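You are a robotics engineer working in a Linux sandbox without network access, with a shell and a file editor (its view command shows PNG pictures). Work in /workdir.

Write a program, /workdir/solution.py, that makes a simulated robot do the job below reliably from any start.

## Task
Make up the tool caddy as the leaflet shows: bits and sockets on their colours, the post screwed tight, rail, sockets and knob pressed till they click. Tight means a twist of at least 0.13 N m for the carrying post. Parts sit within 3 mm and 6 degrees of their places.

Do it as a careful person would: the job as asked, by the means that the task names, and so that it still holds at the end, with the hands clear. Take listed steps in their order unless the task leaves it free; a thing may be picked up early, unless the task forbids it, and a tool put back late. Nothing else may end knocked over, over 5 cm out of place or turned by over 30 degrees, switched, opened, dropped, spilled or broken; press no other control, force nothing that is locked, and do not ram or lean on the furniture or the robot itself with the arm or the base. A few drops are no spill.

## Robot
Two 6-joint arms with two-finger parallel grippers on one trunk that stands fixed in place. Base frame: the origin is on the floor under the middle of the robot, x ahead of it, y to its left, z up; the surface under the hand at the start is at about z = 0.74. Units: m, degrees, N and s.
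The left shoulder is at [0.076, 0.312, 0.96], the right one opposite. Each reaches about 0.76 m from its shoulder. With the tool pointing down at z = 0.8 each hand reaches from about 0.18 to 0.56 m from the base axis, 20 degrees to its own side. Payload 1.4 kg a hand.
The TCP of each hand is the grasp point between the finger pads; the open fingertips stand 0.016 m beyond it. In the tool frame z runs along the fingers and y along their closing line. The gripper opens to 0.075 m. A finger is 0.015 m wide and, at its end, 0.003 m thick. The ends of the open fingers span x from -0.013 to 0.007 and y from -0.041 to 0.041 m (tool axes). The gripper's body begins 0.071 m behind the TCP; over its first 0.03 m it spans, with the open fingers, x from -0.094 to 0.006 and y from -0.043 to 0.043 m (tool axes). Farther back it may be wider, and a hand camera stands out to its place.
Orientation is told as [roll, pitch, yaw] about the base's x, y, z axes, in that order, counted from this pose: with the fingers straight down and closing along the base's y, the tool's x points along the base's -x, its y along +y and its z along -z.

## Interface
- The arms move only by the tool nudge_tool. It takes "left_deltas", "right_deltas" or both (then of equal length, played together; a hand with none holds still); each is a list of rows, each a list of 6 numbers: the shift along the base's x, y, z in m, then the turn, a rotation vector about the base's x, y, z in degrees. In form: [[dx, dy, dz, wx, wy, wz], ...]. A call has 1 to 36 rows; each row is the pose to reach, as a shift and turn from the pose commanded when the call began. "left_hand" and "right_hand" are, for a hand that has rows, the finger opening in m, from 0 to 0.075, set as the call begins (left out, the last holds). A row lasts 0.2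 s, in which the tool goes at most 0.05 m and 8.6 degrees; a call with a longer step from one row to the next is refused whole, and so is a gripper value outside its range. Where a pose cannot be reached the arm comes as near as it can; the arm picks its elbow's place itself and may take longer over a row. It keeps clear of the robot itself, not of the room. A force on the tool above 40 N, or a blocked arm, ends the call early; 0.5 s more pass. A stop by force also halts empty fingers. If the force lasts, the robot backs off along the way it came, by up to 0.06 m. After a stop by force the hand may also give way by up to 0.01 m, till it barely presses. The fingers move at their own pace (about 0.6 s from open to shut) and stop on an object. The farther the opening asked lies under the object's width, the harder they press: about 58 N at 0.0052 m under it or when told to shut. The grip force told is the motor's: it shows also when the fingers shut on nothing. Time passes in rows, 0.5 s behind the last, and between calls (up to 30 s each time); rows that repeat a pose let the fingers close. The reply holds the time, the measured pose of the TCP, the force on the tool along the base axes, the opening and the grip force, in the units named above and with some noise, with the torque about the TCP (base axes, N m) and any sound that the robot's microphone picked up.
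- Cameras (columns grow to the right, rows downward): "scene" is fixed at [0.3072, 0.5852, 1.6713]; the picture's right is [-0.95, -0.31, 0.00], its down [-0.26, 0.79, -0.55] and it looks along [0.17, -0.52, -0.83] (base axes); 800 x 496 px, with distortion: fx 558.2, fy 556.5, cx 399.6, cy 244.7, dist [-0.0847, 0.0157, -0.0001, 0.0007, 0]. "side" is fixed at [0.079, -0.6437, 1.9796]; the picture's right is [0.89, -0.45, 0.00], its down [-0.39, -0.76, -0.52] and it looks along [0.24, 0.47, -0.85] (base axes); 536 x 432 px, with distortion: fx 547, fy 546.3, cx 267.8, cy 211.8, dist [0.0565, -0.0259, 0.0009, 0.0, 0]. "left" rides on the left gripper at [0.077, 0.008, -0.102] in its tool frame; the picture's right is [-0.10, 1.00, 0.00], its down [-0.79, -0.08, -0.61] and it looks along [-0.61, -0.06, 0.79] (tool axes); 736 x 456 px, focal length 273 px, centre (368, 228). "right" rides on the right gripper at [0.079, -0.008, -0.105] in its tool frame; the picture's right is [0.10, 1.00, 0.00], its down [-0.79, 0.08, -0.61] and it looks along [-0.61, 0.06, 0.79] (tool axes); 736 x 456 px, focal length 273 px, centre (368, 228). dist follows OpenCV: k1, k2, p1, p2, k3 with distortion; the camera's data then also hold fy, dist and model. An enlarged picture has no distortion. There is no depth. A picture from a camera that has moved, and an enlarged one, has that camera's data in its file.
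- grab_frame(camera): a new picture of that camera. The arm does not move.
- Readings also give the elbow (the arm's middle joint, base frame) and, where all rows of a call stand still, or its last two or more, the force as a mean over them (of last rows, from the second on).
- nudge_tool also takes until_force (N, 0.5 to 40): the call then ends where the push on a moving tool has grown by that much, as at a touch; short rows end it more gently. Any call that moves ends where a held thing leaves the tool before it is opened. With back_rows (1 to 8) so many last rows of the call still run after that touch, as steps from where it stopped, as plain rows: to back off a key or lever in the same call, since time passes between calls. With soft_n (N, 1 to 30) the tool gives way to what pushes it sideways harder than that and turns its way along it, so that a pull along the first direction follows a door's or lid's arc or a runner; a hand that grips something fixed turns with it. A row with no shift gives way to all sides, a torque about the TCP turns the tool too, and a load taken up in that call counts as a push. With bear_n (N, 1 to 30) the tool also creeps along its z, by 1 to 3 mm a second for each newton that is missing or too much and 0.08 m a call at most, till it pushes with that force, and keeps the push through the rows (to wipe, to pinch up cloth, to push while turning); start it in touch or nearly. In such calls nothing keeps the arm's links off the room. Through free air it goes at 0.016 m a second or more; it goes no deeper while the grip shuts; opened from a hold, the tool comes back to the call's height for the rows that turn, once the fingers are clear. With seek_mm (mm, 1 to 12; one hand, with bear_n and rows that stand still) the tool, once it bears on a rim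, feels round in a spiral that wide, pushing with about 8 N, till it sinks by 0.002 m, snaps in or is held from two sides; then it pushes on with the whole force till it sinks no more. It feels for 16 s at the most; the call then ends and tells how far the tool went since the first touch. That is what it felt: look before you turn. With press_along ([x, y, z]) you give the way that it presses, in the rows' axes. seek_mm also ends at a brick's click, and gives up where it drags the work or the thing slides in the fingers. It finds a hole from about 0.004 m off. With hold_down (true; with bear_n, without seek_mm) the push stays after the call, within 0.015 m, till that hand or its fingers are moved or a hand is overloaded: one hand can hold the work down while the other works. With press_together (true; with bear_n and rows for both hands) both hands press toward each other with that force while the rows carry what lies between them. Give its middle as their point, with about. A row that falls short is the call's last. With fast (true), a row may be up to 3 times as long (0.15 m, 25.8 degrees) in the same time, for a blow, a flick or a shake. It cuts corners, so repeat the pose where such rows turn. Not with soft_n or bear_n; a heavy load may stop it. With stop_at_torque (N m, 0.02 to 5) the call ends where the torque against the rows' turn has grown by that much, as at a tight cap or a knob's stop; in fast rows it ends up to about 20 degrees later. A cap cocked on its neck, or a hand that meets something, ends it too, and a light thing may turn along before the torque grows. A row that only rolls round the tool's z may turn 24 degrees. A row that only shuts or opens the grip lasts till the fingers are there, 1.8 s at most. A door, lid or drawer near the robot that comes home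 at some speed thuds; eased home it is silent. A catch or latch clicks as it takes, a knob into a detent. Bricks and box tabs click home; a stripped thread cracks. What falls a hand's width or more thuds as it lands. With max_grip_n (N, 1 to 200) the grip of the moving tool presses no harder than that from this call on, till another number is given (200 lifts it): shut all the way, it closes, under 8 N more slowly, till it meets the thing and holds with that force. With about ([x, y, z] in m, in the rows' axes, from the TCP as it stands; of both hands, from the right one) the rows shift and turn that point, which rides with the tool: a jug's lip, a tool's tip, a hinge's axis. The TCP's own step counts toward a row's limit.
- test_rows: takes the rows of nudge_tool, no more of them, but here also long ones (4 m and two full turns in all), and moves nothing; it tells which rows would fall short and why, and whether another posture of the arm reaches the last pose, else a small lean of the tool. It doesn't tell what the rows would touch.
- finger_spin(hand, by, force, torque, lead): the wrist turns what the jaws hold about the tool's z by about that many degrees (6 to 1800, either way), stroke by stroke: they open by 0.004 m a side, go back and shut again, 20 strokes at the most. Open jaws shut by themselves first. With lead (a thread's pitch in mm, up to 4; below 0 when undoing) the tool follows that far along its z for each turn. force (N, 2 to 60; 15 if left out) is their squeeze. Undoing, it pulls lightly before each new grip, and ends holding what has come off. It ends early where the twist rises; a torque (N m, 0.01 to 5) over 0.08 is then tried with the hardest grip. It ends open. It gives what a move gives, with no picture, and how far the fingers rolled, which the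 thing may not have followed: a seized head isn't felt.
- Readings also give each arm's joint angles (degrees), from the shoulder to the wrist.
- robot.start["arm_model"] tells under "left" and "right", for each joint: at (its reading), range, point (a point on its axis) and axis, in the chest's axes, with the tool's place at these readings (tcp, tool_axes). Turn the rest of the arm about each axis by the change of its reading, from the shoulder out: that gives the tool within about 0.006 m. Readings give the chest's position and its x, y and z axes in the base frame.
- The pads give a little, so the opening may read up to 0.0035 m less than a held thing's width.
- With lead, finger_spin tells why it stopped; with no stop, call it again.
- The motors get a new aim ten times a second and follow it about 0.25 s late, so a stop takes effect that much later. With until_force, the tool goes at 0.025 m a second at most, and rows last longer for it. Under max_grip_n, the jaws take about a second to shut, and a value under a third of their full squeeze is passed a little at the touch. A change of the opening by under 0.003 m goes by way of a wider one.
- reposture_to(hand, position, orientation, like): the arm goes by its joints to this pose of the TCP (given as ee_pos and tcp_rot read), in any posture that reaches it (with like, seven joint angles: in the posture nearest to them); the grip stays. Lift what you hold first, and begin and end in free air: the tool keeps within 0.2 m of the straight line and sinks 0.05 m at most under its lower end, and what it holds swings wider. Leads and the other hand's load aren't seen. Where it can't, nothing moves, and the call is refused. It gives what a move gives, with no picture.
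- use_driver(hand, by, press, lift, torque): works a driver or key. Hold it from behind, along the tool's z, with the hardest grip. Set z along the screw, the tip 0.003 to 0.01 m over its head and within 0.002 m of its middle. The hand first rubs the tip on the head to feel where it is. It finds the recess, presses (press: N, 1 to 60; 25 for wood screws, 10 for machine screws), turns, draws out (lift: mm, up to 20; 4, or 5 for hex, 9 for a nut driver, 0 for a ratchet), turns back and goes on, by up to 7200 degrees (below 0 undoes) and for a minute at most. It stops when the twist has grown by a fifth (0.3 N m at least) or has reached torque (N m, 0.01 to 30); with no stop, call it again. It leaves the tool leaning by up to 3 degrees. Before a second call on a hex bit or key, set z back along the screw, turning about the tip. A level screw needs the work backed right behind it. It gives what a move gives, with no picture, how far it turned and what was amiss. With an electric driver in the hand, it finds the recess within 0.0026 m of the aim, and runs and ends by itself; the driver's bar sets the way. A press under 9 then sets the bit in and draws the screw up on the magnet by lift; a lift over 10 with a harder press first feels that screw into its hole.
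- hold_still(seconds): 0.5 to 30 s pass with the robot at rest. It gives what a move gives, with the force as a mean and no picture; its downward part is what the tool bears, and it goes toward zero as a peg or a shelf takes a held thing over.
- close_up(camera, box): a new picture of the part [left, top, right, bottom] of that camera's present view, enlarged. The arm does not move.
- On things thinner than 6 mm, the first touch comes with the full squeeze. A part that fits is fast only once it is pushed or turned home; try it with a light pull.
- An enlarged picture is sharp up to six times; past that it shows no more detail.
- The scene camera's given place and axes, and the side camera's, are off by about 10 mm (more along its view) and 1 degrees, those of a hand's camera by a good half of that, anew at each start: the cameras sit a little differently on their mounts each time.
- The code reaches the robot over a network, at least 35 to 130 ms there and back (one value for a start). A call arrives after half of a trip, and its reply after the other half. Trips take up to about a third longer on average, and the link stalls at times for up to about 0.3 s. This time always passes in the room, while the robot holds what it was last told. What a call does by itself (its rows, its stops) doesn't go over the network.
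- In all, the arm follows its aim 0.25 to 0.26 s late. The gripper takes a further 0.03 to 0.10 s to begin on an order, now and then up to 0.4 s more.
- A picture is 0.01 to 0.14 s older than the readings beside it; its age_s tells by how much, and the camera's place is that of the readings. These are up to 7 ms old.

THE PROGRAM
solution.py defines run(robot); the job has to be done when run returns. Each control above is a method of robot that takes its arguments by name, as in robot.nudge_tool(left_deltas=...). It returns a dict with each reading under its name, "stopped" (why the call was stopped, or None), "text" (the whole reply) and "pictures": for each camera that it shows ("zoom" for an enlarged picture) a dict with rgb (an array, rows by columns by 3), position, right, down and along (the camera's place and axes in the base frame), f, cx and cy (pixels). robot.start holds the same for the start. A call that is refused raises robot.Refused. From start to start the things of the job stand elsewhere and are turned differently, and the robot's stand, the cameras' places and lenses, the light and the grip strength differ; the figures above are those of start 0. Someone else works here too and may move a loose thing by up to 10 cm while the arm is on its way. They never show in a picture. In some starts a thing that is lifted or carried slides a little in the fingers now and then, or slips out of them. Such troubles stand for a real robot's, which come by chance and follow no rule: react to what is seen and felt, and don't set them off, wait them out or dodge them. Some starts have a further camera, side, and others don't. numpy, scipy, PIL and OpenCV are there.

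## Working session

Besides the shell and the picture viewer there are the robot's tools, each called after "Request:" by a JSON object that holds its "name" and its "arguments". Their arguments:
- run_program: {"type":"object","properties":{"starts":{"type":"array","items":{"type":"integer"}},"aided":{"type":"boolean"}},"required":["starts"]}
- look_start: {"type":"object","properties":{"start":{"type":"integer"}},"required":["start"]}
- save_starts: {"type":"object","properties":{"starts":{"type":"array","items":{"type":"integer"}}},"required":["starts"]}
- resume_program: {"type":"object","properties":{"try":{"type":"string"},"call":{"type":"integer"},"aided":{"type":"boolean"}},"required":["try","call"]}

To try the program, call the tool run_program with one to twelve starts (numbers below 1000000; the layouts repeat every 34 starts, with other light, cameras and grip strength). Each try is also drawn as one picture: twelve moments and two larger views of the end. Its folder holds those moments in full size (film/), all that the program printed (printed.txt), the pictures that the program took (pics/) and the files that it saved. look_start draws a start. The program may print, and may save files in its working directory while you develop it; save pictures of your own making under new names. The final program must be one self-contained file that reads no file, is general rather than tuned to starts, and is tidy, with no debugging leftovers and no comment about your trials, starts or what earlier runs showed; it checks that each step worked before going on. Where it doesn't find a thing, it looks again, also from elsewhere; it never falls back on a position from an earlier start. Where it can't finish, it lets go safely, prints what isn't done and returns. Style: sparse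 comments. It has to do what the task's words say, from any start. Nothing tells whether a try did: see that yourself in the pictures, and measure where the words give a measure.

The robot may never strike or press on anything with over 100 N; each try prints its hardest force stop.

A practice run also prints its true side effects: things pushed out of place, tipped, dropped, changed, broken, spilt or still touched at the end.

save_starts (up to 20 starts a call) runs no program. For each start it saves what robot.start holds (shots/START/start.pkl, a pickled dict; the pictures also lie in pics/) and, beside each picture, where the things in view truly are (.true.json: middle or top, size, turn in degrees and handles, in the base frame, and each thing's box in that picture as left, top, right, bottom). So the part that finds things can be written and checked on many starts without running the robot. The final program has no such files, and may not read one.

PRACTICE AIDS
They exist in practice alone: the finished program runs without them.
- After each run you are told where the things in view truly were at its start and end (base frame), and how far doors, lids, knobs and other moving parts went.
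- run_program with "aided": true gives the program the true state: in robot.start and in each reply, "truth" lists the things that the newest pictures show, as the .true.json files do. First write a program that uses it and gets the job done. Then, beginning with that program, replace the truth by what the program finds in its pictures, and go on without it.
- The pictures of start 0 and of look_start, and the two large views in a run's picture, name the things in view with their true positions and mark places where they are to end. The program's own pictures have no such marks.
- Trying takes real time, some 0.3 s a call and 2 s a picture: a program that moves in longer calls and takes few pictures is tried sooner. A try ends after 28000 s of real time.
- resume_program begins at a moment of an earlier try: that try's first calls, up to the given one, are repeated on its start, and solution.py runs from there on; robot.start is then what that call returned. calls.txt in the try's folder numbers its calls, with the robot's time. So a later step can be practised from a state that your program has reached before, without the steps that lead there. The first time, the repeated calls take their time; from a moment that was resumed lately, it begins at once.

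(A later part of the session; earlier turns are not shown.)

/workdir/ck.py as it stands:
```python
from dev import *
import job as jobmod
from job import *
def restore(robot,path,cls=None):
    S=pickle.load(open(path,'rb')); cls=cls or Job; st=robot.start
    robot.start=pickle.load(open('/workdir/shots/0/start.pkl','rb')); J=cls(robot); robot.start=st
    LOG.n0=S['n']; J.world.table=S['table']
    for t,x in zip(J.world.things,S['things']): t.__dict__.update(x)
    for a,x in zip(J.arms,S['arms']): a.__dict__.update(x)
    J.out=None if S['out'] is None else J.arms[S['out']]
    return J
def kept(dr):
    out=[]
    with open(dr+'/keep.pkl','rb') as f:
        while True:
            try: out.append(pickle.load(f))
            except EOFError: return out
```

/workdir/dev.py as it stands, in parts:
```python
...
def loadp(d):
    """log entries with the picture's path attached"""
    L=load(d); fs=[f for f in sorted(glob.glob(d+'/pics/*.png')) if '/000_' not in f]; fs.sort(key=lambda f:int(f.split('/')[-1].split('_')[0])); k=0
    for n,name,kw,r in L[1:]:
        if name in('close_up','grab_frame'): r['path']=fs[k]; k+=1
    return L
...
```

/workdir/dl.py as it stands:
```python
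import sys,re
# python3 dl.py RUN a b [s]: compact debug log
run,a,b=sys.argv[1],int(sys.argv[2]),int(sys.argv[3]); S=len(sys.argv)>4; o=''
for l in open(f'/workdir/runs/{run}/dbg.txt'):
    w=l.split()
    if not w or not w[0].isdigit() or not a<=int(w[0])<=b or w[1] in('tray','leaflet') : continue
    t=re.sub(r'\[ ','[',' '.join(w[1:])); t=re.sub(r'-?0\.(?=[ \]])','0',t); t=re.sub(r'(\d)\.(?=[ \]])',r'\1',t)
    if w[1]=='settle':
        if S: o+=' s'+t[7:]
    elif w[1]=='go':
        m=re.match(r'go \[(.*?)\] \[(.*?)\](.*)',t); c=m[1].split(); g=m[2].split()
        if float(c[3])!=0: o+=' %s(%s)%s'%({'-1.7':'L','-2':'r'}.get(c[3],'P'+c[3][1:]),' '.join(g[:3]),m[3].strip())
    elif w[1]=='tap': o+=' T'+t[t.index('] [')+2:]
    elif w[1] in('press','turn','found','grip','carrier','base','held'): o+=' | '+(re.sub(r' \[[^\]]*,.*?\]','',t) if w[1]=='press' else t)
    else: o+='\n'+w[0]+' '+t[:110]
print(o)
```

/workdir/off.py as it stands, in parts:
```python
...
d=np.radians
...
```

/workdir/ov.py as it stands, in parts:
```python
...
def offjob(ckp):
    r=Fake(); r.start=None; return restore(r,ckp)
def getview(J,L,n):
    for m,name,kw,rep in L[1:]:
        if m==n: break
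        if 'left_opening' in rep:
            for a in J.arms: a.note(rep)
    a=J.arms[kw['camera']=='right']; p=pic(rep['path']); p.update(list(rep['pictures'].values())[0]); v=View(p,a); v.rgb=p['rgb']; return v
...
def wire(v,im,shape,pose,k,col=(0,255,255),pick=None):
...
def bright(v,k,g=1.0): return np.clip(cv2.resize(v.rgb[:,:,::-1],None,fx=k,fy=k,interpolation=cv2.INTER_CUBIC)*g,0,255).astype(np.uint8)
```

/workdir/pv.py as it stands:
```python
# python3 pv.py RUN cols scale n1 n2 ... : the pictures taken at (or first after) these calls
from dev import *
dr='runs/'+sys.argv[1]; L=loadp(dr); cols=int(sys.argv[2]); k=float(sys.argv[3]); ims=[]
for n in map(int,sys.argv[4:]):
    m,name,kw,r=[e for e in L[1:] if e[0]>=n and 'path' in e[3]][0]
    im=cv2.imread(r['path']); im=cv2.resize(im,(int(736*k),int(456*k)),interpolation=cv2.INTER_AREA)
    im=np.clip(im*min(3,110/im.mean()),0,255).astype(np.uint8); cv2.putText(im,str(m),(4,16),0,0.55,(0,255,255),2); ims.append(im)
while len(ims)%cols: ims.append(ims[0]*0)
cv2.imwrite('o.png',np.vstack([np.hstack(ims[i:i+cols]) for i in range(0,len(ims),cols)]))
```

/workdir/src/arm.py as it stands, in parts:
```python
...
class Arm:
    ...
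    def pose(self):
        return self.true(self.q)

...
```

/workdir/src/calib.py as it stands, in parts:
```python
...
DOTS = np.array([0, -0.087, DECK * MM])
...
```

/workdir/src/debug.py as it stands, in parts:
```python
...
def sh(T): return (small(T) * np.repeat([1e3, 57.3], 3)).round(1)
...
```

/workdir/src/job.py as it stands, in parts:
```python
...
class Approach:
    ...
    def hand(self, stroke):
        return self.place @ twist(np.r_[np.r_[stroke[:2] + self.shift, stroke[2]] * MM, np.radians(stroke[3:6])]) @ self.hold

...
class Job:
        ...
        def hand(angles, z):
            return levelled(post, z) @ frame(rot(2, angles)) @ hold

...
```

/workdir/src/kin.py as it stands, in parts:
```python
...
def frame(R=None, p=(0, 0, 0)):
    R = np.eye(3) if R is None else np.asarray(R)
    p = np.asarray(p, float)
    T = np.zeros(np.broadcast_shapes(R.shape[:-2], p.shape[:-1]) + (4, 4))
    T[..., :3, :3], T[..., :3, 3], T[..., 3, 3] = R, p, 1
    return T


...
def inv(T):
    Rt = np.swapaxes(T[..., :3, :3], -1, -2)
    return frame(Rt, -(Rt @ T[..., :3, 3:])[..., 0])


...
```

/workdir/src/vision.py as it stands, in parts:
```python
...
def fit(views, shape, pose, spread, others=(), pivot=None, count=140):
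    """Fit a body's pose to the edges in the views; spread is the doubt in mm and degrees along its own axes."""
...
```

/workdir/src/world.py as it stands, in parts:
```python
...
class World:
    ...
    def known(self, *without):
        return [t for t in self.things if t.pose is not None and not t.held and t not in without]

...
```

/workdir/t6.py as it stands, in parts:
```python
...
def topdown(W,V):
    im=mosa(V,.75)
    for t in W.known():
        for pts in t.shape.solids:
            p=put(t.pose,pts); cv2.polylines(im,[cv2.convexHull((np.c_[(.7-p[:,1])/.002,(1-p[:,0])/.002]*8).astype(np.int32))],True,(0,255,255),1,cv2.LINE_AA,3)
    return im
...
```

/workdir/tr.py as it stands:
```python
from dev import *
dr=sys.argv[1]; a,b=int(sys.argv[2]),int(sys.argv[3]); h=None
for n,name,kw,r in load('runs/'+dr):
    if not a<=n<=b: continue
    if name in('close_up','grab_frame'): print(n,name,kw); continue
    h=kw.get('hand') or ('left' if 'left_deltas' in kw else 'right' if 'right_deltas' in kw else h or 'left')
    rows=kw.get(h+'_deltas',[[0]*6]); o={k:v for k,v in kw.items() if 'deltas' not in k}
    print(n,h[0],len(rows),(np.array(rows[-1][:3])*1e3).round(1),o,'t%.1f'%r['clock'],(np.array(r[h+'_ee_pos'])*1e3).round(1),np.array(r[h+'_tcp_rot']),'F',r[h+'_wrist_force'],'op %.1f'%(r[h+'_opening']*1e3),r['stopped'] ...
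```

View /workdir/runs/026_start4/film.png

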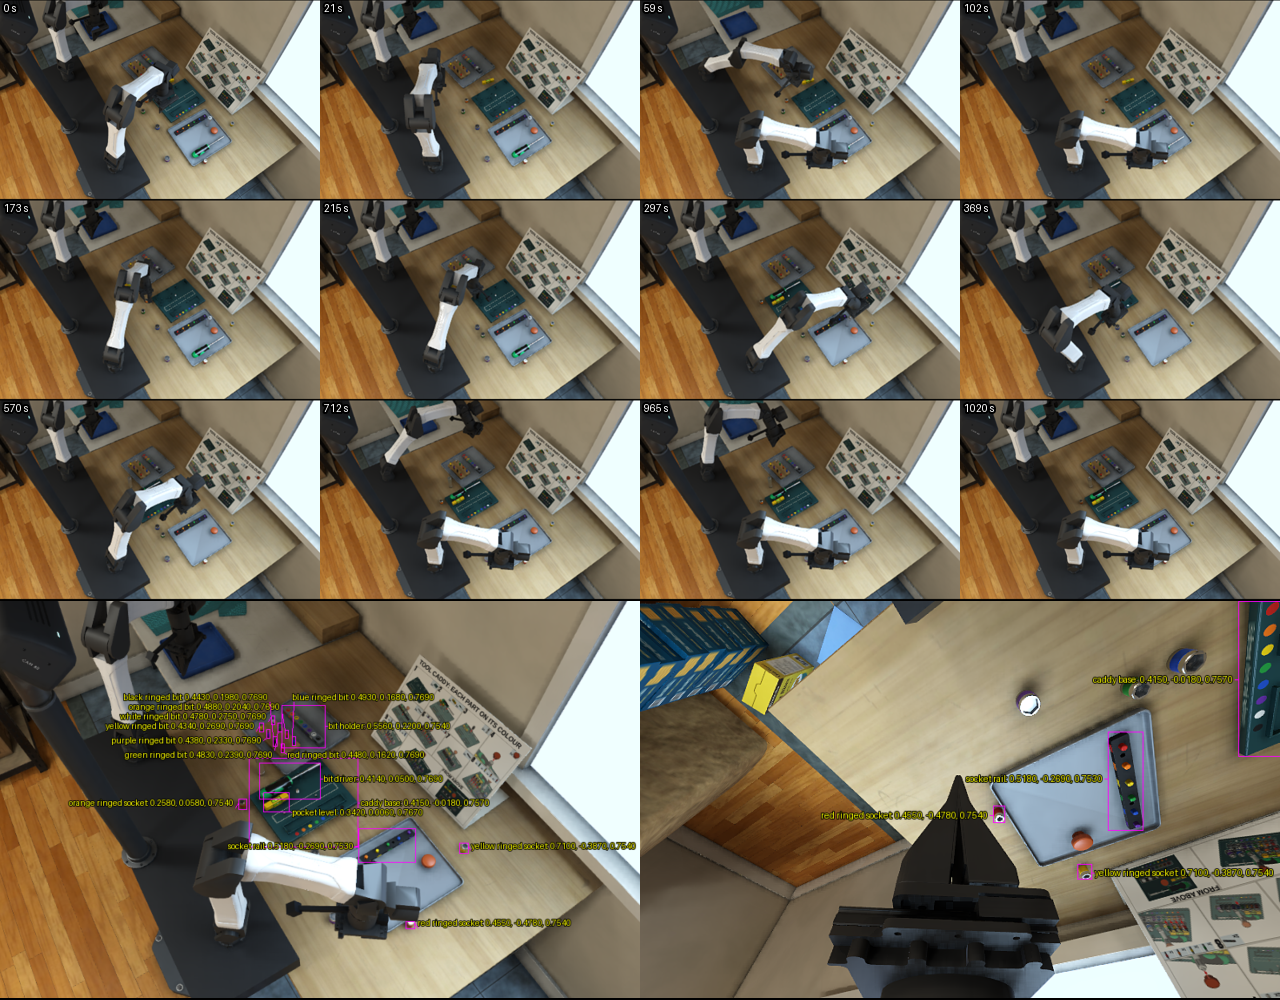

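```bash
cd /workdir && python3 dl.py 026_start4 223 460 | grep -v '^[0-9]* bits' | cut -c1-200 | head -24; head -30 runs/026_start4/dbg.txt | cut -c1-110; python3 pv.py 026_start4 2 0.7 223 158 
```

```text
223 sight 0.22 [-2.8 3.6 0.3 -0.1 0 0 ]
223 TROUBLE post it is not where it was
284 find base 0.75 [-0.8 -0.5 -2 0 0 -0.1]
284 block 0.55
284 take post left -16.4 staging tilt 30 [0.424 0.069 0.767]
288 sight 0.30 [9 2.1 2.8 2.6 -4.7 0 ]
288 TROUBLE post it has shifted
288 take post left -20.1 staging tilt 40 [0.425 0.079 0.769]
292 sight 0.26 [0 -6.6 1.2 -6.9 2.4 0 ]
292 TROUBLE post it is not where it was
330 find base 0.62 [0.1 -0.5 -2.1 0 0 0.3]
330 find base 0.62 [0 -0.5 -1.9 0 0 0.4]
330 find base 0.62 [0 -0.5 -2 0 0 0.3]
330 TROUBLE post the base is not to be seen
368 find base 0.74 [1.1 0.9 -1.8 0 0 0.3]
368 block 0.52
428 find base 0.62 [-1.9 0.8 0.2 0 0 -0.1]
428 find base 0.62 [-1.9 0.8 0.2 0 0 -0.1]
428 find base 0.63 [-1.9 0.8 0.2 0 0 -0.1]
428 find base 0.62 [-1.9 0.8 0.2 0 0 -0.1]
428 TROUBLE post the base is not to be seen
  54 sightings [2, 7]
  54 sightings [6, 11]
  54 sightings [6, 11]
  54 tray 0.55
  54 tray 0.53
  54 leaflet 0.42
  54 block 0.52
  54 bits [0.38 0.5  0.35 0.32 0.52 0.41 0.46 0.43] [0.21 0.23 0.13 0.21 0.17 0.16 0.22 0.35]
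  54 found holder 0.10 [ 0.001 -0.002  1.     0.551  0.23   0.742]
  54 found rail 0.58 [-0.001 -0.014  1.     0.529 -0.262  0.743]
  54 found driver 0.70 [ 0.005 -0.002  1.     0.531 -0.414  0.743]
  54 found level 0.66 [ 0.009 -0.032  0.999  0.571  0.052  0.74 ]
  54 found knob 0.41 [ 0.002  0.001  1.     0.611 -0.359  0.743]
  54 found red socket 0.14 [-0.    -0.001  1.     0.546  0.31   0.743]
  54 found orange socket 0.64 [ 0.001 -0.001  1.     0.39  -0.005  0.742]
  54 found yellow socket 0.73 [-0.     0.     1.     0.723 -0.375  0.74 ]
  54 found green socket 0.47 [-0.    -0.     1.     0.339 -0.056  0.739]
  54 found blue socket 0.61 [ 0.     0.     1.     0.361 -0.183  0.739]
  54 found purple socket 0.48 [ 0.001  0.     1.     0.313 -0.363  0.739]
  54 found post 0.80 [ 0.    -0.002  1.     0.604 -0.308  0.744]
  54 == survey t=66 cpu=35
  79 find base 0.77 [ 0.1 -0.8  0.2  0.   0.  -0.1]
  79 tray 0.54
  79 tray 0.53
  79 leaflet 0.46
  79 block 0.56
  79 bits [0.28 0.47 0.29 0.36 0.4  0.38 0.47 0.31] [0.14 0.14 0.14 0.14 0.12 0.14 0.16 0.28]
  79 found holder 0.22 [ 0.004 -0.016  1.     0.552  0.237  0.742]
  79 found rail 0.61 [ 0.    -0.02   1.     0.532 -0.261  0.74 ]
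  79 found driver 0.66 [-0.001 -0.     1.     0.532 -0.415  0.742]
```

View /workdir/o.png

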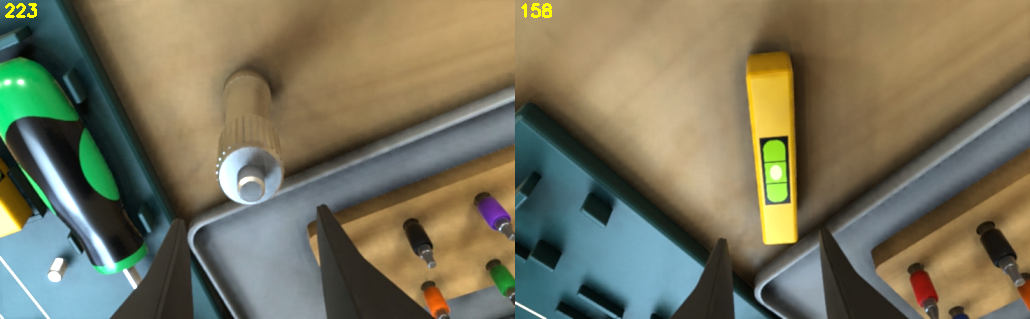

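```bash
cd /workdir && python3 dl.py 026_start6 54 2000 s | grep -v '^[0-9]* bits' | sed 's/| found [^|]*//g' | cut -c1-380 | head -48
```

```text
54 sightings [9, 8]
54 sightings [9, 8]
54 sightings [9, 8]
54 block 0.60
54 == survey t=70 cpu=34
79 find base 0.88 [-0.3 0.1 -0.7 0 0.2 0 ]
79 block 0.56
127 find base 0.96 [0.5 0 -0.5 0 0 0 ]
127 block 0.61
127 drag [0.03 0 ] []
127 take base left -0.8 staging tilt 8 [0.334 -0.029 0.74 ] | base 0.87 254 [-0.9 -0.3 1.1 -0.3 0 0 ] s2 [-0.3 -0.9 1.3] lead [-0.4 0.1 -0.8] s2 [0.1 0.8 -0.4] lead [-1 1.2 -3.5] s3 [0.7 0 -1.2] lead [1.7 1 -6.5] | grip 22.9 of 22.6 [0.4 -0.1 -1 -0.1 0.1 0.1] | base 0.90 242 [-1 -1.9 1.2 -0.4 0.2 -0.7]
146 == base t=214 cpu=72
146 take level left -7.0 staging tilt 30 [0.573 0.037 0.738]
149 sight 0.64 [-1.6 -1.7 -0.2 0.3 0 0.3] s1 [0.7 -0.5 -1.9] lead [-1.1 0.1 -4.1] s1 [0.4 0.3 0.5] lead [-0.7 0.4 -3.5] s6 [1.1 0.6 0.9] lead [1.7 -0.2 4.6] | grip 15.2 of 16.0 [-3.2 0.5 -1.5 -0.2 -0.6 0.2] | held 0.92 80 [-0.3 -0.6 -0.6 -0.3 0 0.3] s2 [1 -0.4 1.5] lead [1.5 -1.3 0.7] P1(-1 -0.2 -2.9)
169 take level left -1.1 final tilt 0 [0.439 0.1 0.74 ]
173 sight 0.81 [-2.7 0.6 -1.4 -0.6 0.3 0 ] s1 [-0.5 0.5 0.5] lead [-1.4 0.6 -2.6] s2 [0.4 0.1 0.6] lead [-1.5 1.4 -3.1] s2 [0.4 -0.5 -0.2] lead [-0.4 1.5 -3.6] | grip 15.0 of 16.0 [0.4 0.7 1 0 0 -0.1] | held 0.92 69 [-0.2 0.1 -3.2 -0.1 0.1 -0.2] | base 0.88 225 [1 -0.7 0.1 -0.3 0 -0.2] s2 [-0.1 -0.1 0.4] lead [-2.2 0.4 -1.6] L(1.7 -6.7 11) L(-3.3 -3.7 8.5) P4(-0.1 0.7 1.7) | ba
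193 seated level 0.92 [-0.6 -0.1 0.7 -2.6 0.8 0.1]
193 == level t=276 cpu=74
193 take driver right -1.4 final tilt 9 [0.571 -0.437 0.742]
197 sight 0.55 [0.4 1.6 -1.8 -0.2 -0.5 0.4] s2 [0.3 0 3 ] lead [-0.5 2.9 -0.9] s2 [0.3 -0.7 -0.5] lead [0.2 0.9 -1.9] s4 [0.3 -0.3 -6.5] lead [0.5 -1 -25.9]
205 TROUBLE driver the fingers did not get round it
231 find base 0.93 [-0.1 1.9 -0.3 0 0 0.1]
231 block 0.60
231 take driver right -2.8 final tilt 6 [0.575 -0.448 0.739]
235 sight 0.60 [-4.6 12.8 0.6 0.1 -1.5 10.4]
235 TROUBLE driver it has shifted
235 take driver right -3.6 final tilt 29 [0.57 -0.435 0.739]
239 sight 0.52 [-0.2 -1 -0.3 0 -0.3 0 ] s2 [0.8 -0.5 1.8] lead [0.9 -1.2 0.9] s2 [-0.2 -0.3 -0.2] lead [-1.6 -0.7 -3.3] s4 [-4.1 0.1 -6.1] lead [-9.4 -0.9 -26.4]
248 TROUBLE driver the fingers did not get round it
274 find base 0.94 [0.1 -0.8 -0.7 0 0.1 -0.1]
274 block 0.55
274 take driver right -4.0 final tilt 9 [0.569 -0.436 0.743]
278 sight 0.54 [2.1 0.3 -2.2 -0.1 -0.4 0.1] s2 [-0.6 -1 0.6] lead [1.1 2.2 -1.2] s2 [-0.7 0.4 -0.6] lead [-0.9 2.1 -2.5] s4 [-1.7 -0.6 -6.7] lead [-6.3 1.3 -26.8]
286 TROUBLE driver the fingers did not get round it
335 find base 0.92 [0.4 0.6 -0.8 0 0 0.2]
335 block 0.61
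335 take driver right -6.0 staging tilt 17 [0.572 -0.436 0.741]
339 sight 0.55 [-1.2 1.8 -0.2 0 -0.1 0.1] s1 [0.7 0.5 0.6] lead [-0.5 2 -2.9] s2 [0.5 -0.7 -0.2] lead [0.5 0.5 -3.1] s1 [-0.1 -0.1 0.7] lead [0.4 0.3 -2.5] | grip 37.1 of 35.0 [1.5 -0.4 -0.3 -0.6 0.6 -2.8] | held first 0.72 | held 0.86 167 [5.6 -1.3 -2 -0.3 0.3 -0.2] s1 [1.8 3.6 2.9] lead [12 21.9 5.4] P1(0 -1.1 -1)
353 take driver right -1.3 final tilt 0 [0.459 -0.441 0.74 ]
357 sight 0.54 [1.9 -4.7 -1.5 -0.1 -0.1 -0.1] s1 [0.3 0.4 0 ] lead [-1.5 0.8 -3.7] s1 [0 -0.2 1.1] lead [-1.6 0.6 -2.6] s1 [-0.8 0.2 -0.3] lead [-2.4 0.8 -2.9] | grip 37.0 of 35.0 [-0.3 1.2 0.2 -0.4 0.1 0 ]
364 short [0.0083 0.0351 0.0065 0.1397 -0.0387 -0.0138]
365 relax [-0.1 -3 3.5 0.9 0.1 -0.3] None
365 TROUBLE driver the arm does not get there
368 short [0.0092 0.0343 0.006 0.1393 -0.0405 -0.0139]
369 relax [-0.9 -2.8 2.6 0.6 -0.1 -0.1] None
369 TROUBLE driver the arm does not get there | held first 0.71 | held 0.71 159 [-0.8 -0.9 -0.7 -0.1 0.9 0 ] | base 0.01 245 [-0.6 2.1 -0.1 0 0 -0.2] | base 0.03 237 [-2.2 5.3 0 0 0 -0.8]
373 TROUBLE driver the base is not where it was
```

```bash
cd /workdir && python3 pv.py 026_start6 2 0.8 197 339 357 373; python3 tr.py 026_start6 360 369 | cut -c1-230
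```

```text
360 r 3 [  0.   -0.2 -10.9] {} t493.8 [ 427.8 -423.7  761.3] [  0.2  -0.7 -26.9] F [1.5, 0.0, 1.1] op 50.8 
361 r 1 [0. 0. 0.] {'right_hand': 0.0} t499.4 [ 427.8 -422.5  760.8] [  0.3  -0.6 -26.8] F [0.2, 0.2, 0.6] op 37.0 
362 r 6 [ -0.5   0.5 135. ] {} t501.3 [ 424.3 -426.9  876. ] [ -1.6   0.2 -26.8] F [-0.8, 1.0, -5.4] op 39.8 
363 r 15 [-82.2 475.9   1.5] {} t504.9 [334.    4.7 891.8] [-10.2  -0.1 -13. ] F [-2.2, -5.6, -1.5] op 38.8 
364 r 6 [  0.2   0.7 -86.1] {} t506.6 [334.5  18.7 802.2] [ -7.6   0.3 -12.8] F [-0.7, -4.6, -1.7] op 37.0 
365 r 1 [0. 0. 0.] {'hand': 'right', 'position': [0.3345, 0.0187, 0.8022], 'orientation': [-7.6, 0.3, -12.8], 'like': [45.6, 53.0, 0.0, 68.9, 64.7, 93.7, 58.7]} t507.4 [333.6  15.4 799.2] [ -8.5   0.5 -12.6] F [-4.7, -3.6, -1.9] o
366 r 3 [-0.1 -0.2 30. ] {} t508.8 [333.7  13.2 815.6] [ -9.4   0.6 -12.6] F [2.7, 2.1, -4.1] op 37.0 
367 r 4 [ 8.4 35.5  0.2] {} t510.1 [335.1  20.8 815.4] [ -7.5   0.3 -12.8] F [-0.7, -3.5, -3.6] op 37.0 
368 r 3 [  0.1   0.2 -23.5] {} t511.3 [333.6  19.5 802.7] [ -7.5   0.4 -12.8] F [-1.0, -6.2, -2.4] op 36.9 
369 r 1 [0. 0. 0.] {'hand': 'right', 'position': [0.3336, 0.0195, 0.8027], 'orientation': [-7.5, 0.4, -12.8], 'like': [45.7, 53.0, 0.0, 68.8, 64.9, 93.6, 58.8]} t512.1 [333.6  16.2 800.5] [ -8.2   0.4 -12.8] F [2.2, 2.5, -1.4] op 
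```

View /workdir/o.png

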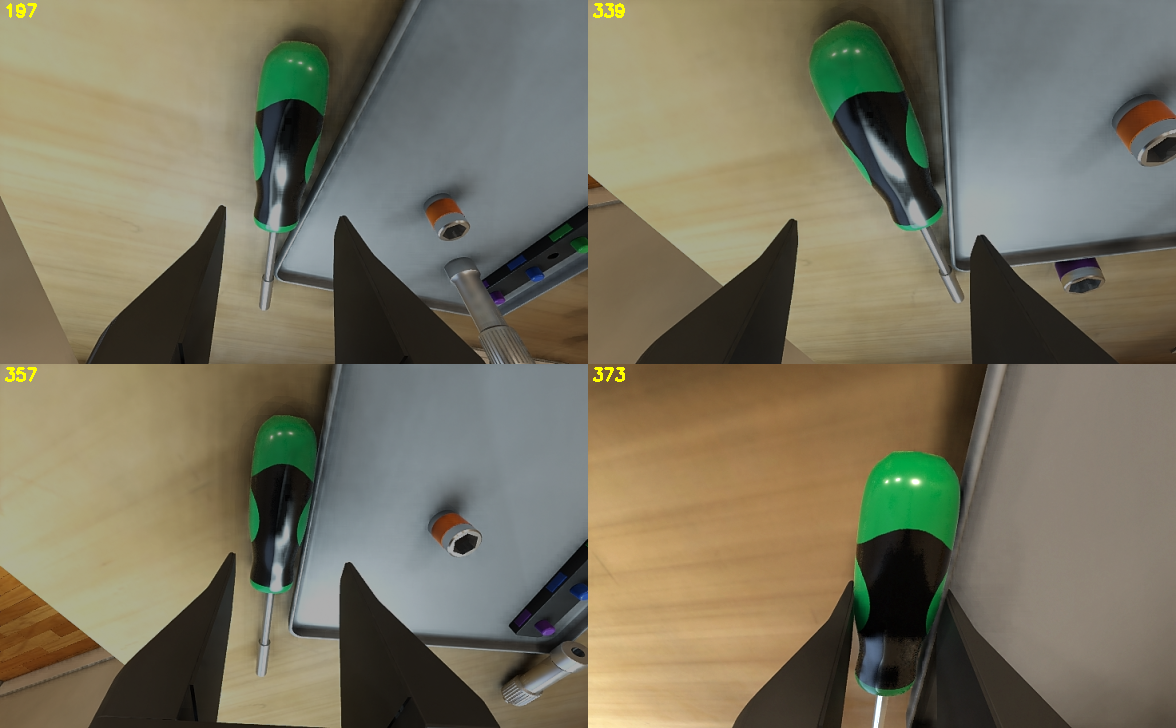

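View /workdir/runs/026_start6/film.png

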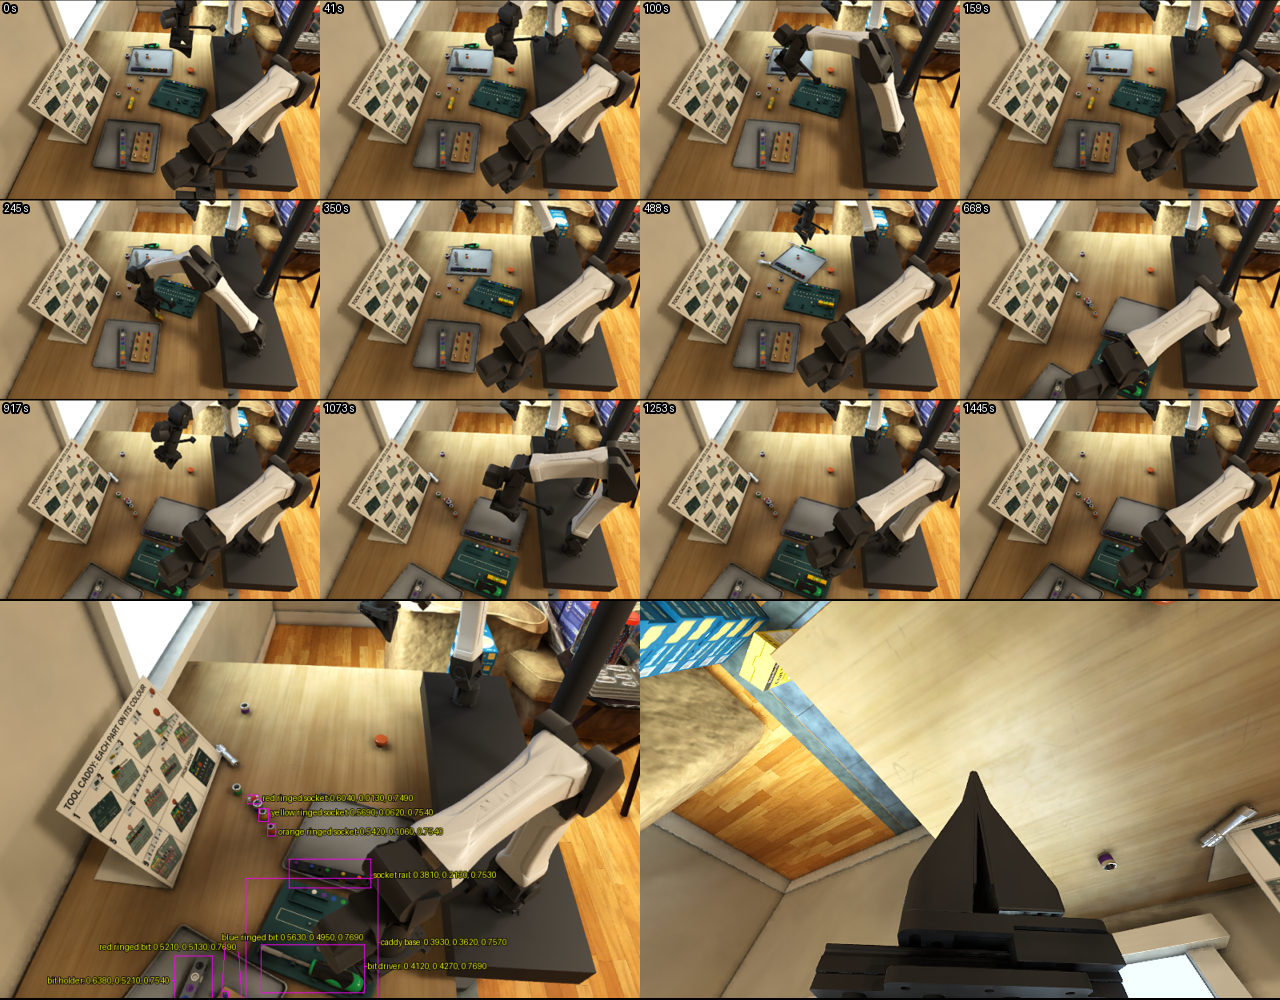

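```bash
cd /workdir && cat > o6.py <<'EOF'
# python3 o6.py RUN k n1 n2.. : wireframes of the world (as of the last checkpoint) over pictures
from ov import *
dr='runs/'+sys.argv[1]; k=float(sys.argv[2]); L=loadp(dr); ims=[]
for n in map(int,sys.argv[3:]):
    n=[e[0] for e in L[1:] if e[0]>=n and 'path' in e[3]][0]
    ck=max([f for f in glob.glob(dr+'/ck_*.pkl') if int(f.split('_')[-1][:-4])<=n],key=lambda f:int(f.split('_')[-1][:-4])); J=offjob(ck)
    v=getview(J,L,n); im=bright(v,k,min(3,110/v.rgb.mean()))
    for t in J.world.known(J.world.leaflet): wire(v,im,t.shape,t.pose,k)
    ims.append(im)
cv2.imwrite('o.png',np.hstack(ims))
EOF
python3 o6.py 026_start6 1.3 197; python3 dl.py 026_start0 54 2000 s | grep -v '^[0-9]* bits' | sed 's/| found [^|]*//g' | cut -c1-480 | tail -12
```

```text
84 find base 0.94 [9.5 29 -0.4 0 0 0.1]
84 block 0.66
84 drag [-0.1 0.03] []
84 take base left -0.7 staging tilt 0 [0.516 0.017 0.74 ] | base 0.97 264 [0.7 -0.5 1 -0.2 -0.1 -0.1] s2 [0.8 -0.7 3.6] lead [1.1 -0.1 2.5] s2 [1 -0.8 1 ] lead [0 0.6 -2.1] s1 [0.1 0.7 -1 ] lead [0.1 1.3 -3.1] | grip 30.7 of 31.0 [-0.3 0.3 -0.9 0.1 -0.1 0 ] | base 0.96 296 [-0.7 1.4 1.4 -0.1 -0.1 0.3]
103 == base t=166 cpu=53
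103 take level left -10.4 staging tilt 47 [0.721 0.358 0.738]
106 sight 0.92 [-1.9 -0.7 -0.3 -0.1 -1 1.6] s2 [1.6 1 5 ] lead [1.1 0.2 3.6] s2 [-0.5 -0.5 0.8] lead [-1.4 0.2 -4.4] s1 [0.4 0.1 0.1] lead [-1 0.3 -4.3] | grip 15.2 of 16.0 [0.5 0.9 0.6 -0.1 0 0.2] | held first 0.57 | held 0.69 140 [3.9 -0.1 -1.2 0 -2.9 -0.8] s2 [-15.9 -7.6 -14.5] lead [-28.8 -11.2 -29.6] P1(27.3 -0.8 20.9) P1(33.5 -1.3 19.4)
122 TROUBLE level something is in the way
171 find base 0.95 [-0.7 0.3 0.3 0 0 0.1]
171 block 0.63
175 TROUBLE level it has slid in the fingers
175 STOP there is no place for the level
```

View /workdir/o.png

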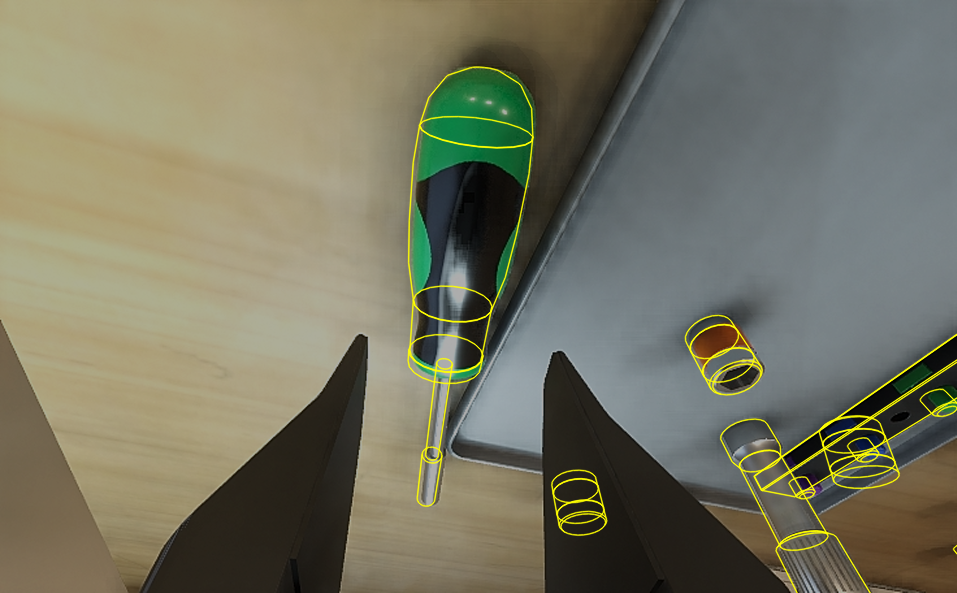

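```bash
cd /workdir && grep -h "tray\|leaflet" runs/026_start6/dbg.txt | head -9 | tr '\n' ';'; echo; grep "^  54 found" runs/026_start6/dbg.txt | cut -c6-90; python3 tr.py 026_start0 114 122 | cut -c1-200; python3 pv.py 026_start0 2 0.8 106 116
```

```text
  54 tray 0.62;  54 tray 0.45;  54 leaflet 0.45;  79 tray 0.62;  79 tray 0.49;  79 leaflet 0.43; 127 tray 0.62; 127 tray 0.53; 127 leaflet 0.40;
found holder 0.60 [ 0.003 -0.004  1.     0.564  0.277  0.743]
found rail 0.56 [ 0.003  0.013  1.     0.512 -0.221  0.743]
found driver 0.16 [-0.019 -0.003  1.     0.476 -0.455  0.743]
found level 0.70 [-0.02  -0.012  1.     0.571  0.039  0.74 ]
found knob 0.52 [ 0.001 -0.     1.     0.274 -0.23   0.739]
found red socket 0.48 [-0.001 -0.     1.     0.6   -0.072  0.738]
found orange socket 0.78 [-0.     0.     1.     0.533 -0.332  0.743]
found yellow socket 0.51 [ 0.001  0.     1.     0.55  -0.051  0.738]
found green socket 0.26 [-0.     0.     1.     0.502 -0.445  0.741]
found blue socket 0.15 [-0.    -0.     1.     0.561 -0.197  0.741]
found purple socket 0.60 [ 0.    -0.001  1.     0.655 -0.328  0.74 ]
found post 0.80 [-0.001  0.001  1.     0.584 -0.269  0.742]
114 l 1 [0. 0. 0.] {'left_hand': 0.0} t179.7 [710.5 345.5 747.6] [ -0.1 -43.9  24.8] F [-1.4, 0.5, 0.0] op 15.2 
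115 l 4 [ 0.1  0.1 75. ] {} t181.1 [705.9 344.5 810.4] [  0.6 -42.8  24.3] F [-3.4, 0.1, -0.5] op 15.1 
116 l 11 [-288.5  124.1   -0.6] {} t183.9 [422.2 466.6 816.2] [ -1.4 -42.8  29.5] F [2.1, 1.5, -1.9] op 15.1 
117 l 4 [ -0.3  -0.1 -44. ] {} t185.3 [421.2 467.7 777.9] [ -1.5 -43.4  29.7] F [0.3, -0.7, 0.5] op 15.1 
118 close_up {'camera': 'left', 'box': [108, 0, 628, 322]}
119 l 3 [ -3.2  -0.7 -16.8] {} t187.0 [434.1 473.7 775.1] [ -2.  -44.9  30.7] F [-0.5, -0.5, 4.4] op 15.1 
120 l 3 [-12.8  -5.3 -11.2] {} t188.2 [434.4 475.2 775.1] [ -2.2 -44.7  31.1] F [-1.2, -0.4, 5.7] op 15.1 
121 l 7 [-17.   -8.3 -24.2] {} t190.2 [440.6 479.8 769.6] [ -2.6 -47.   31.4] F [-2.5, -2.0, 10.1] op 15.1 
122 l 3 [-0.5 -0.2 -8. ] {} t191.3 [445.9 482.4 767.3] [ -2.7 -48.5  31.5] F [-1.7, -0.8, 10.2] op 15.1 
```

View /workdir/o.png

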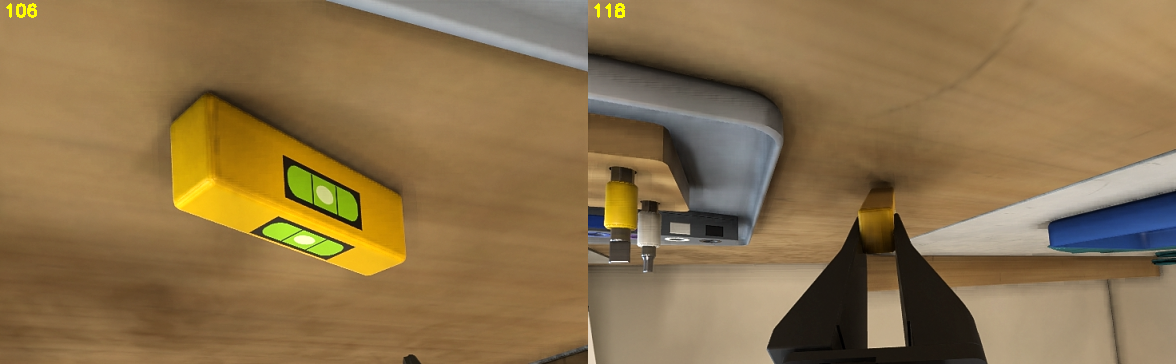

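```bash
cd /workdir && cat > t8.py <<'EOF'
from ov import *
dr='runs/026_start0'; L=loadp(dr); J=offjob(dr+'/ck_103.pkl')
for n,name,kw,r in L[1:]:
    if n in(106,118,175) or (122<n<128 and 'path' in r):
        v=getview(J,L,n); t=[x for x in r['truth'] if 'level' in str(x)]
        print(n,t,v.tool[:3,3])
for k in kept(dr):
    if k[1]=='held': print(k[0],k[2]['support'],sh(k[2]['prior']),sh(k[2]['hold']))
EOF
python3 t8.py; cat off.py | head -40; cat t6.py | head -40
```

```text
106 [{'name': 'pocket level', 'centre': [0.711, 0.359, 0.751], 'size': [0.075, 0.016, 0.022], 'yaw': 67.0, 'tilt': 0, 'foot_top_z': [0.74, 0.762]}] [0.7119 0.3394 0.8124]
118 [{'name': 'pocket level', 'centre': [0.441, 0.482, 0.766], 'size': [0.075, 0.016, 0.022], 'yaw': 30.0, 'tilt': 26, 'foot_top_z': [0.74, 0.793]}] [0.4235 0.469  0.7873]
126 [{'name': 'pocket level', 'centre': [0.258, 0.423, 0.902], 'size': [0.075, 0.016, 0.022], 'yaw': 31.0, 'tilt': 66, 'foot_top_z': [0.863, 0.941]}] [0.257  0.4183 0.9399]
175 [{'name': 'pocket level', 'centre': [0.46, 0.462, 0.767], 'size': [0.075, 0.016, 0.022], 'yaw': 2.0, 'tilt': 28, 'foot_top_z': [0.74, 0.795]}] [0.4393 0.4615 0.7899]
118 0.6857458432748456 [-19.    0.   19.6   0.  133.9  -0. ] [-21.8  -0.2  21.8  -0.9 136.8   0.4]
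175 0.7664379757589315 [-21.8  -0.2  21.8  -0.9 136.8   0.4] [-32.8   0.9  16.1  -0.  129.4   1.4]
from dev import *
from vision import *
from parts import *
from arm import *
from calib import *
from truth import truth
import time
d=np.radians
class Fake: pass
def getrun(dr,upto=10**9):
    L=loadp(dr); r=Fake(); r.start=L[0][3]; A={h:Arm(r,h) for h in ARM_Y}; V=[]
    for a in A.values(): a.errors=SAG.copy()
    for n,name,kw,rep in L[1:]:
        if n>upto: break
        if 'path' in rep and kw['camera'] in A:
            a=A[kw['camera']]; p=pic(rep['path']); p.update(list(rep['pictures'].values())[0]); v=View(p,a); v.rgb=v.image; v.n=n; V.append(v)
        elif 'left_opening' in rep:
            for a in A.values(): a.note(rep)
    return A,V
def tpose(t,dy=0): return flat(*t['centre'][:2],t['foot_top_z'][0],d(t['yaw']+dy))
def getcal(s):
    A,V=getrun(f'runs/010_start{s}'); E,B=pickle.load(open('/workdir/cal10.pkl','rb'))[s]
    for h,a in A.items(): a.errors=E[h]
    for v in V: v.place()
    return A,V,B
def mosa(V,z,x0=.15,x1=1.0,y0=-.75,y1=.7,res=.002):
    X,Y=np.meshgrid(np.arange(x1,x0,-res),np.arange(y1,y0,-res),indexing='ij'); P=np.stack([X,Y,X*0+z],-1); acc=0;W=0
    for v in V:
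        uv=v.project(P); dd=np.linalg.norm(P-v.eye,axis=-1); w=v.sees(uv)*((v.eye[2]-z)/dd**2)**6
        acc=acc+w[...,None]*v.sample(uv); W=W+w
    return (acc/(W[...,None]+1e-9)).astype(np.uint8)[:,:,::-1].copy()
from off import *
from world import *
TN={'level':'pocket level','driver':'bit driver','rail':'socket rail','holder':'bit holder'}
def terr(t,T):
    n=TN.get(t.name,t.name.replace(' ',' ringed '))
    if n not in T or t.pose is None: return ''
    e=(inv(tpose(T[n],90*(t.name=='driver')))@t.pose)
    return '(%.1f %.1f %.1f|%.1f)'%(*(t.pose[:3,3]-tpose(T[n])[:3,3])*1e3,np.degrees(yaw_of(e))*(t.turns>0))
def topdown(W,V):
    im=mosa(V,.75)
    for t in W.known():
        for pts in t.shape.solids:
            p=put(t.pose,pts); cv2.polylines(im,[cv2.convexHull((np.c_[(.7-p[:,1])/.002,(1-p[:,0])/.002]*8).astype(np.int32))],True,(0,255,255),1,cv2.LINE_AA,3)
    return im
if __name__=='__main__':
  import world; world.DEBUG=1
  ims=[]
  for s in map(int,sys.argv[1:]):
    A,V,B=getcal(s); S=V[:6]+V[13:19]; W=World(); W.base.pose=B; T=truth(s); t0=time.time()
    W.map_table(V); print(s,'map %.1f'%(time.time()-t0),[desc(t.pose) if t.pose is not None else None for t in (*W.trays,W.block,W.leaflet)])
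    m=W.find_bits(V); print('  bits',m.max(1).round(2),np.sort(m,1)[:,-2].round(2),' '.join(terr(b,T) for b in W.bits))
    o=''
    for t in (W.holder,W.rail,W.driver,W.level,W.knob,*W.sockets,W.post):
        t0=time.time(); sure,t.pose=W.find(t,V); o+=' %s %.2f %s %.1fs;'%(t.name[:6],sure,terr(t,T),time.time()-t0)
    print(' ',o); ims.append(topdown(W,V))
  from mont import mont
  mont(ims,2,'v/a.png')
```

```bash
cd /workdir && cat > t9.py <<'EOF'
from ov import *
from t6 import topdown
ims=[]
for s,ckn in((4,54),(6,54)):
    dr=f'runs/026_start{s}'; L=loadp(dr); J=offjob(dr+f'/ck_{ckn}.pkl'); V=[getview(J,L,e[0]) for e in L[1:] if e[0]<=ckn and 'path' in e[3]]
    o=''
    for v in V:
        f=fit([v],J.world.base.shape,J.world.base.pose,[2,2,2,.5,.5,.5],pivot=DOTS); o+=' %s%.2f/%d(%.1f)'%(v.arm.hand[0],f.support,f.count,np.linalg.norm(sh(inv(J.world.base.pose@frame(None,DOTS))@f.pose@frame(None,DOTS))[:3]))
    print(s,o)
    for a in J.arms: print('  ',np.degrees(a.errors[:6]).round(1),(a.errors[6:9]*1e3).round(1),np.degrees(a.errors[9:18]).round(2))
    ims.append(topdown(J.world,V))
cv2.imwrite('o.png',np.hstack(ims))
EOF
OMP_NUM_THREADS=1 /usr/bin/time -f %MkB python3 t9.py
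```

```text
bash: /usr/bin/time: No such file or directory
```

View /workdir/o.png

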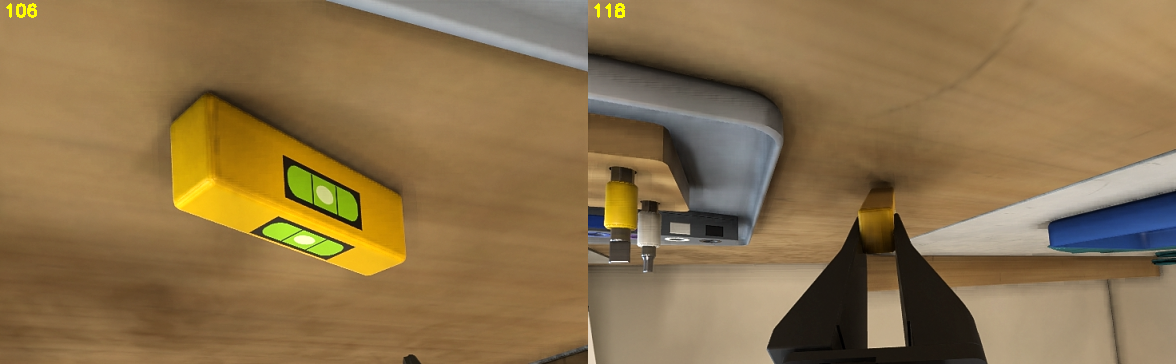

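```bash
cd /workdir && OMP_NUM_THREADS=1 python3 t9.py
```

```text
4  l0.00/0(0.0) l0.46/180(4.0) l0.63/185(3.5) l0.68/194(1.6) l0.31/199(2.5) l0.00/0(0.0) r0.74/202(0.7) r0.71/198(1.7) r0.88/178(1.1) r0.97/131(1.5) r0.79/227(1.0) r0.71/49(1.1) r0.91/256(0.8) r0.93/228(1.1) r0.97/231(0.4) r0.90/223(0.5) r0.85/218(0.3) r0.81/204(0.7) l0.78/203(1.9) l0.90/219(0.8) l0.83/208(1.2) l0.90/231(0.7) l0.88/231(1.1) l0.80/211(0.9)
   [ 1.6 -0.2 -0.4  3.1  0.9  0.8] [-5.5  1.   2.5] [-0.08  0.47  0.48  0.    0.05  0.01  0.5   0.99  0.  ]
   [ 1.  -0.6 -0.2 -3.8  0.5  5.5] [ -0.2  -1.8 -12.9] [-0.09  0.47  0.09  0.    0.05  0.01  0.41  1.29  0.  ]
6  l0.00/0(0.0) l0.71/204(0.6) l0.79/219(0.6) l0.90/274(1.4) l0.87/34(0.6) l0.00/0(0.0) r0.00/0(0.0) r0.90/220(0.7) r0.96/241(0.6) r1.00/67(1.6) r0.89/42(1.5) r0.00/0(0.0) r0.96/222(0.4) r0.96/217(1.0) r0.96/221(0.5) r0.96/208(0.5) r0.95/222(0.7) r0.94/205(0.5) l0.87/215(1.9) l0.86/243(0.7) l0.94/229(1.9) l0.88/210(1.5) l0.90/204(1.0) l0.88/212(1.5)
   [-0.7 -0.7  0.6 -2.5  1.   2.7] [ 5.8  2.2 -8.5] [-0.37  0.46  0.05  0.    0.07  0.01  0.52  1.21  0.  ]
   [-0.2 -0.4  0.2  0.3 -0.  -3.2] [-5.7 -0.9  8.6] [-0.17 -0.32  0.06  0.    0.06  0.01  0.65  0.84  0.  ]
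```

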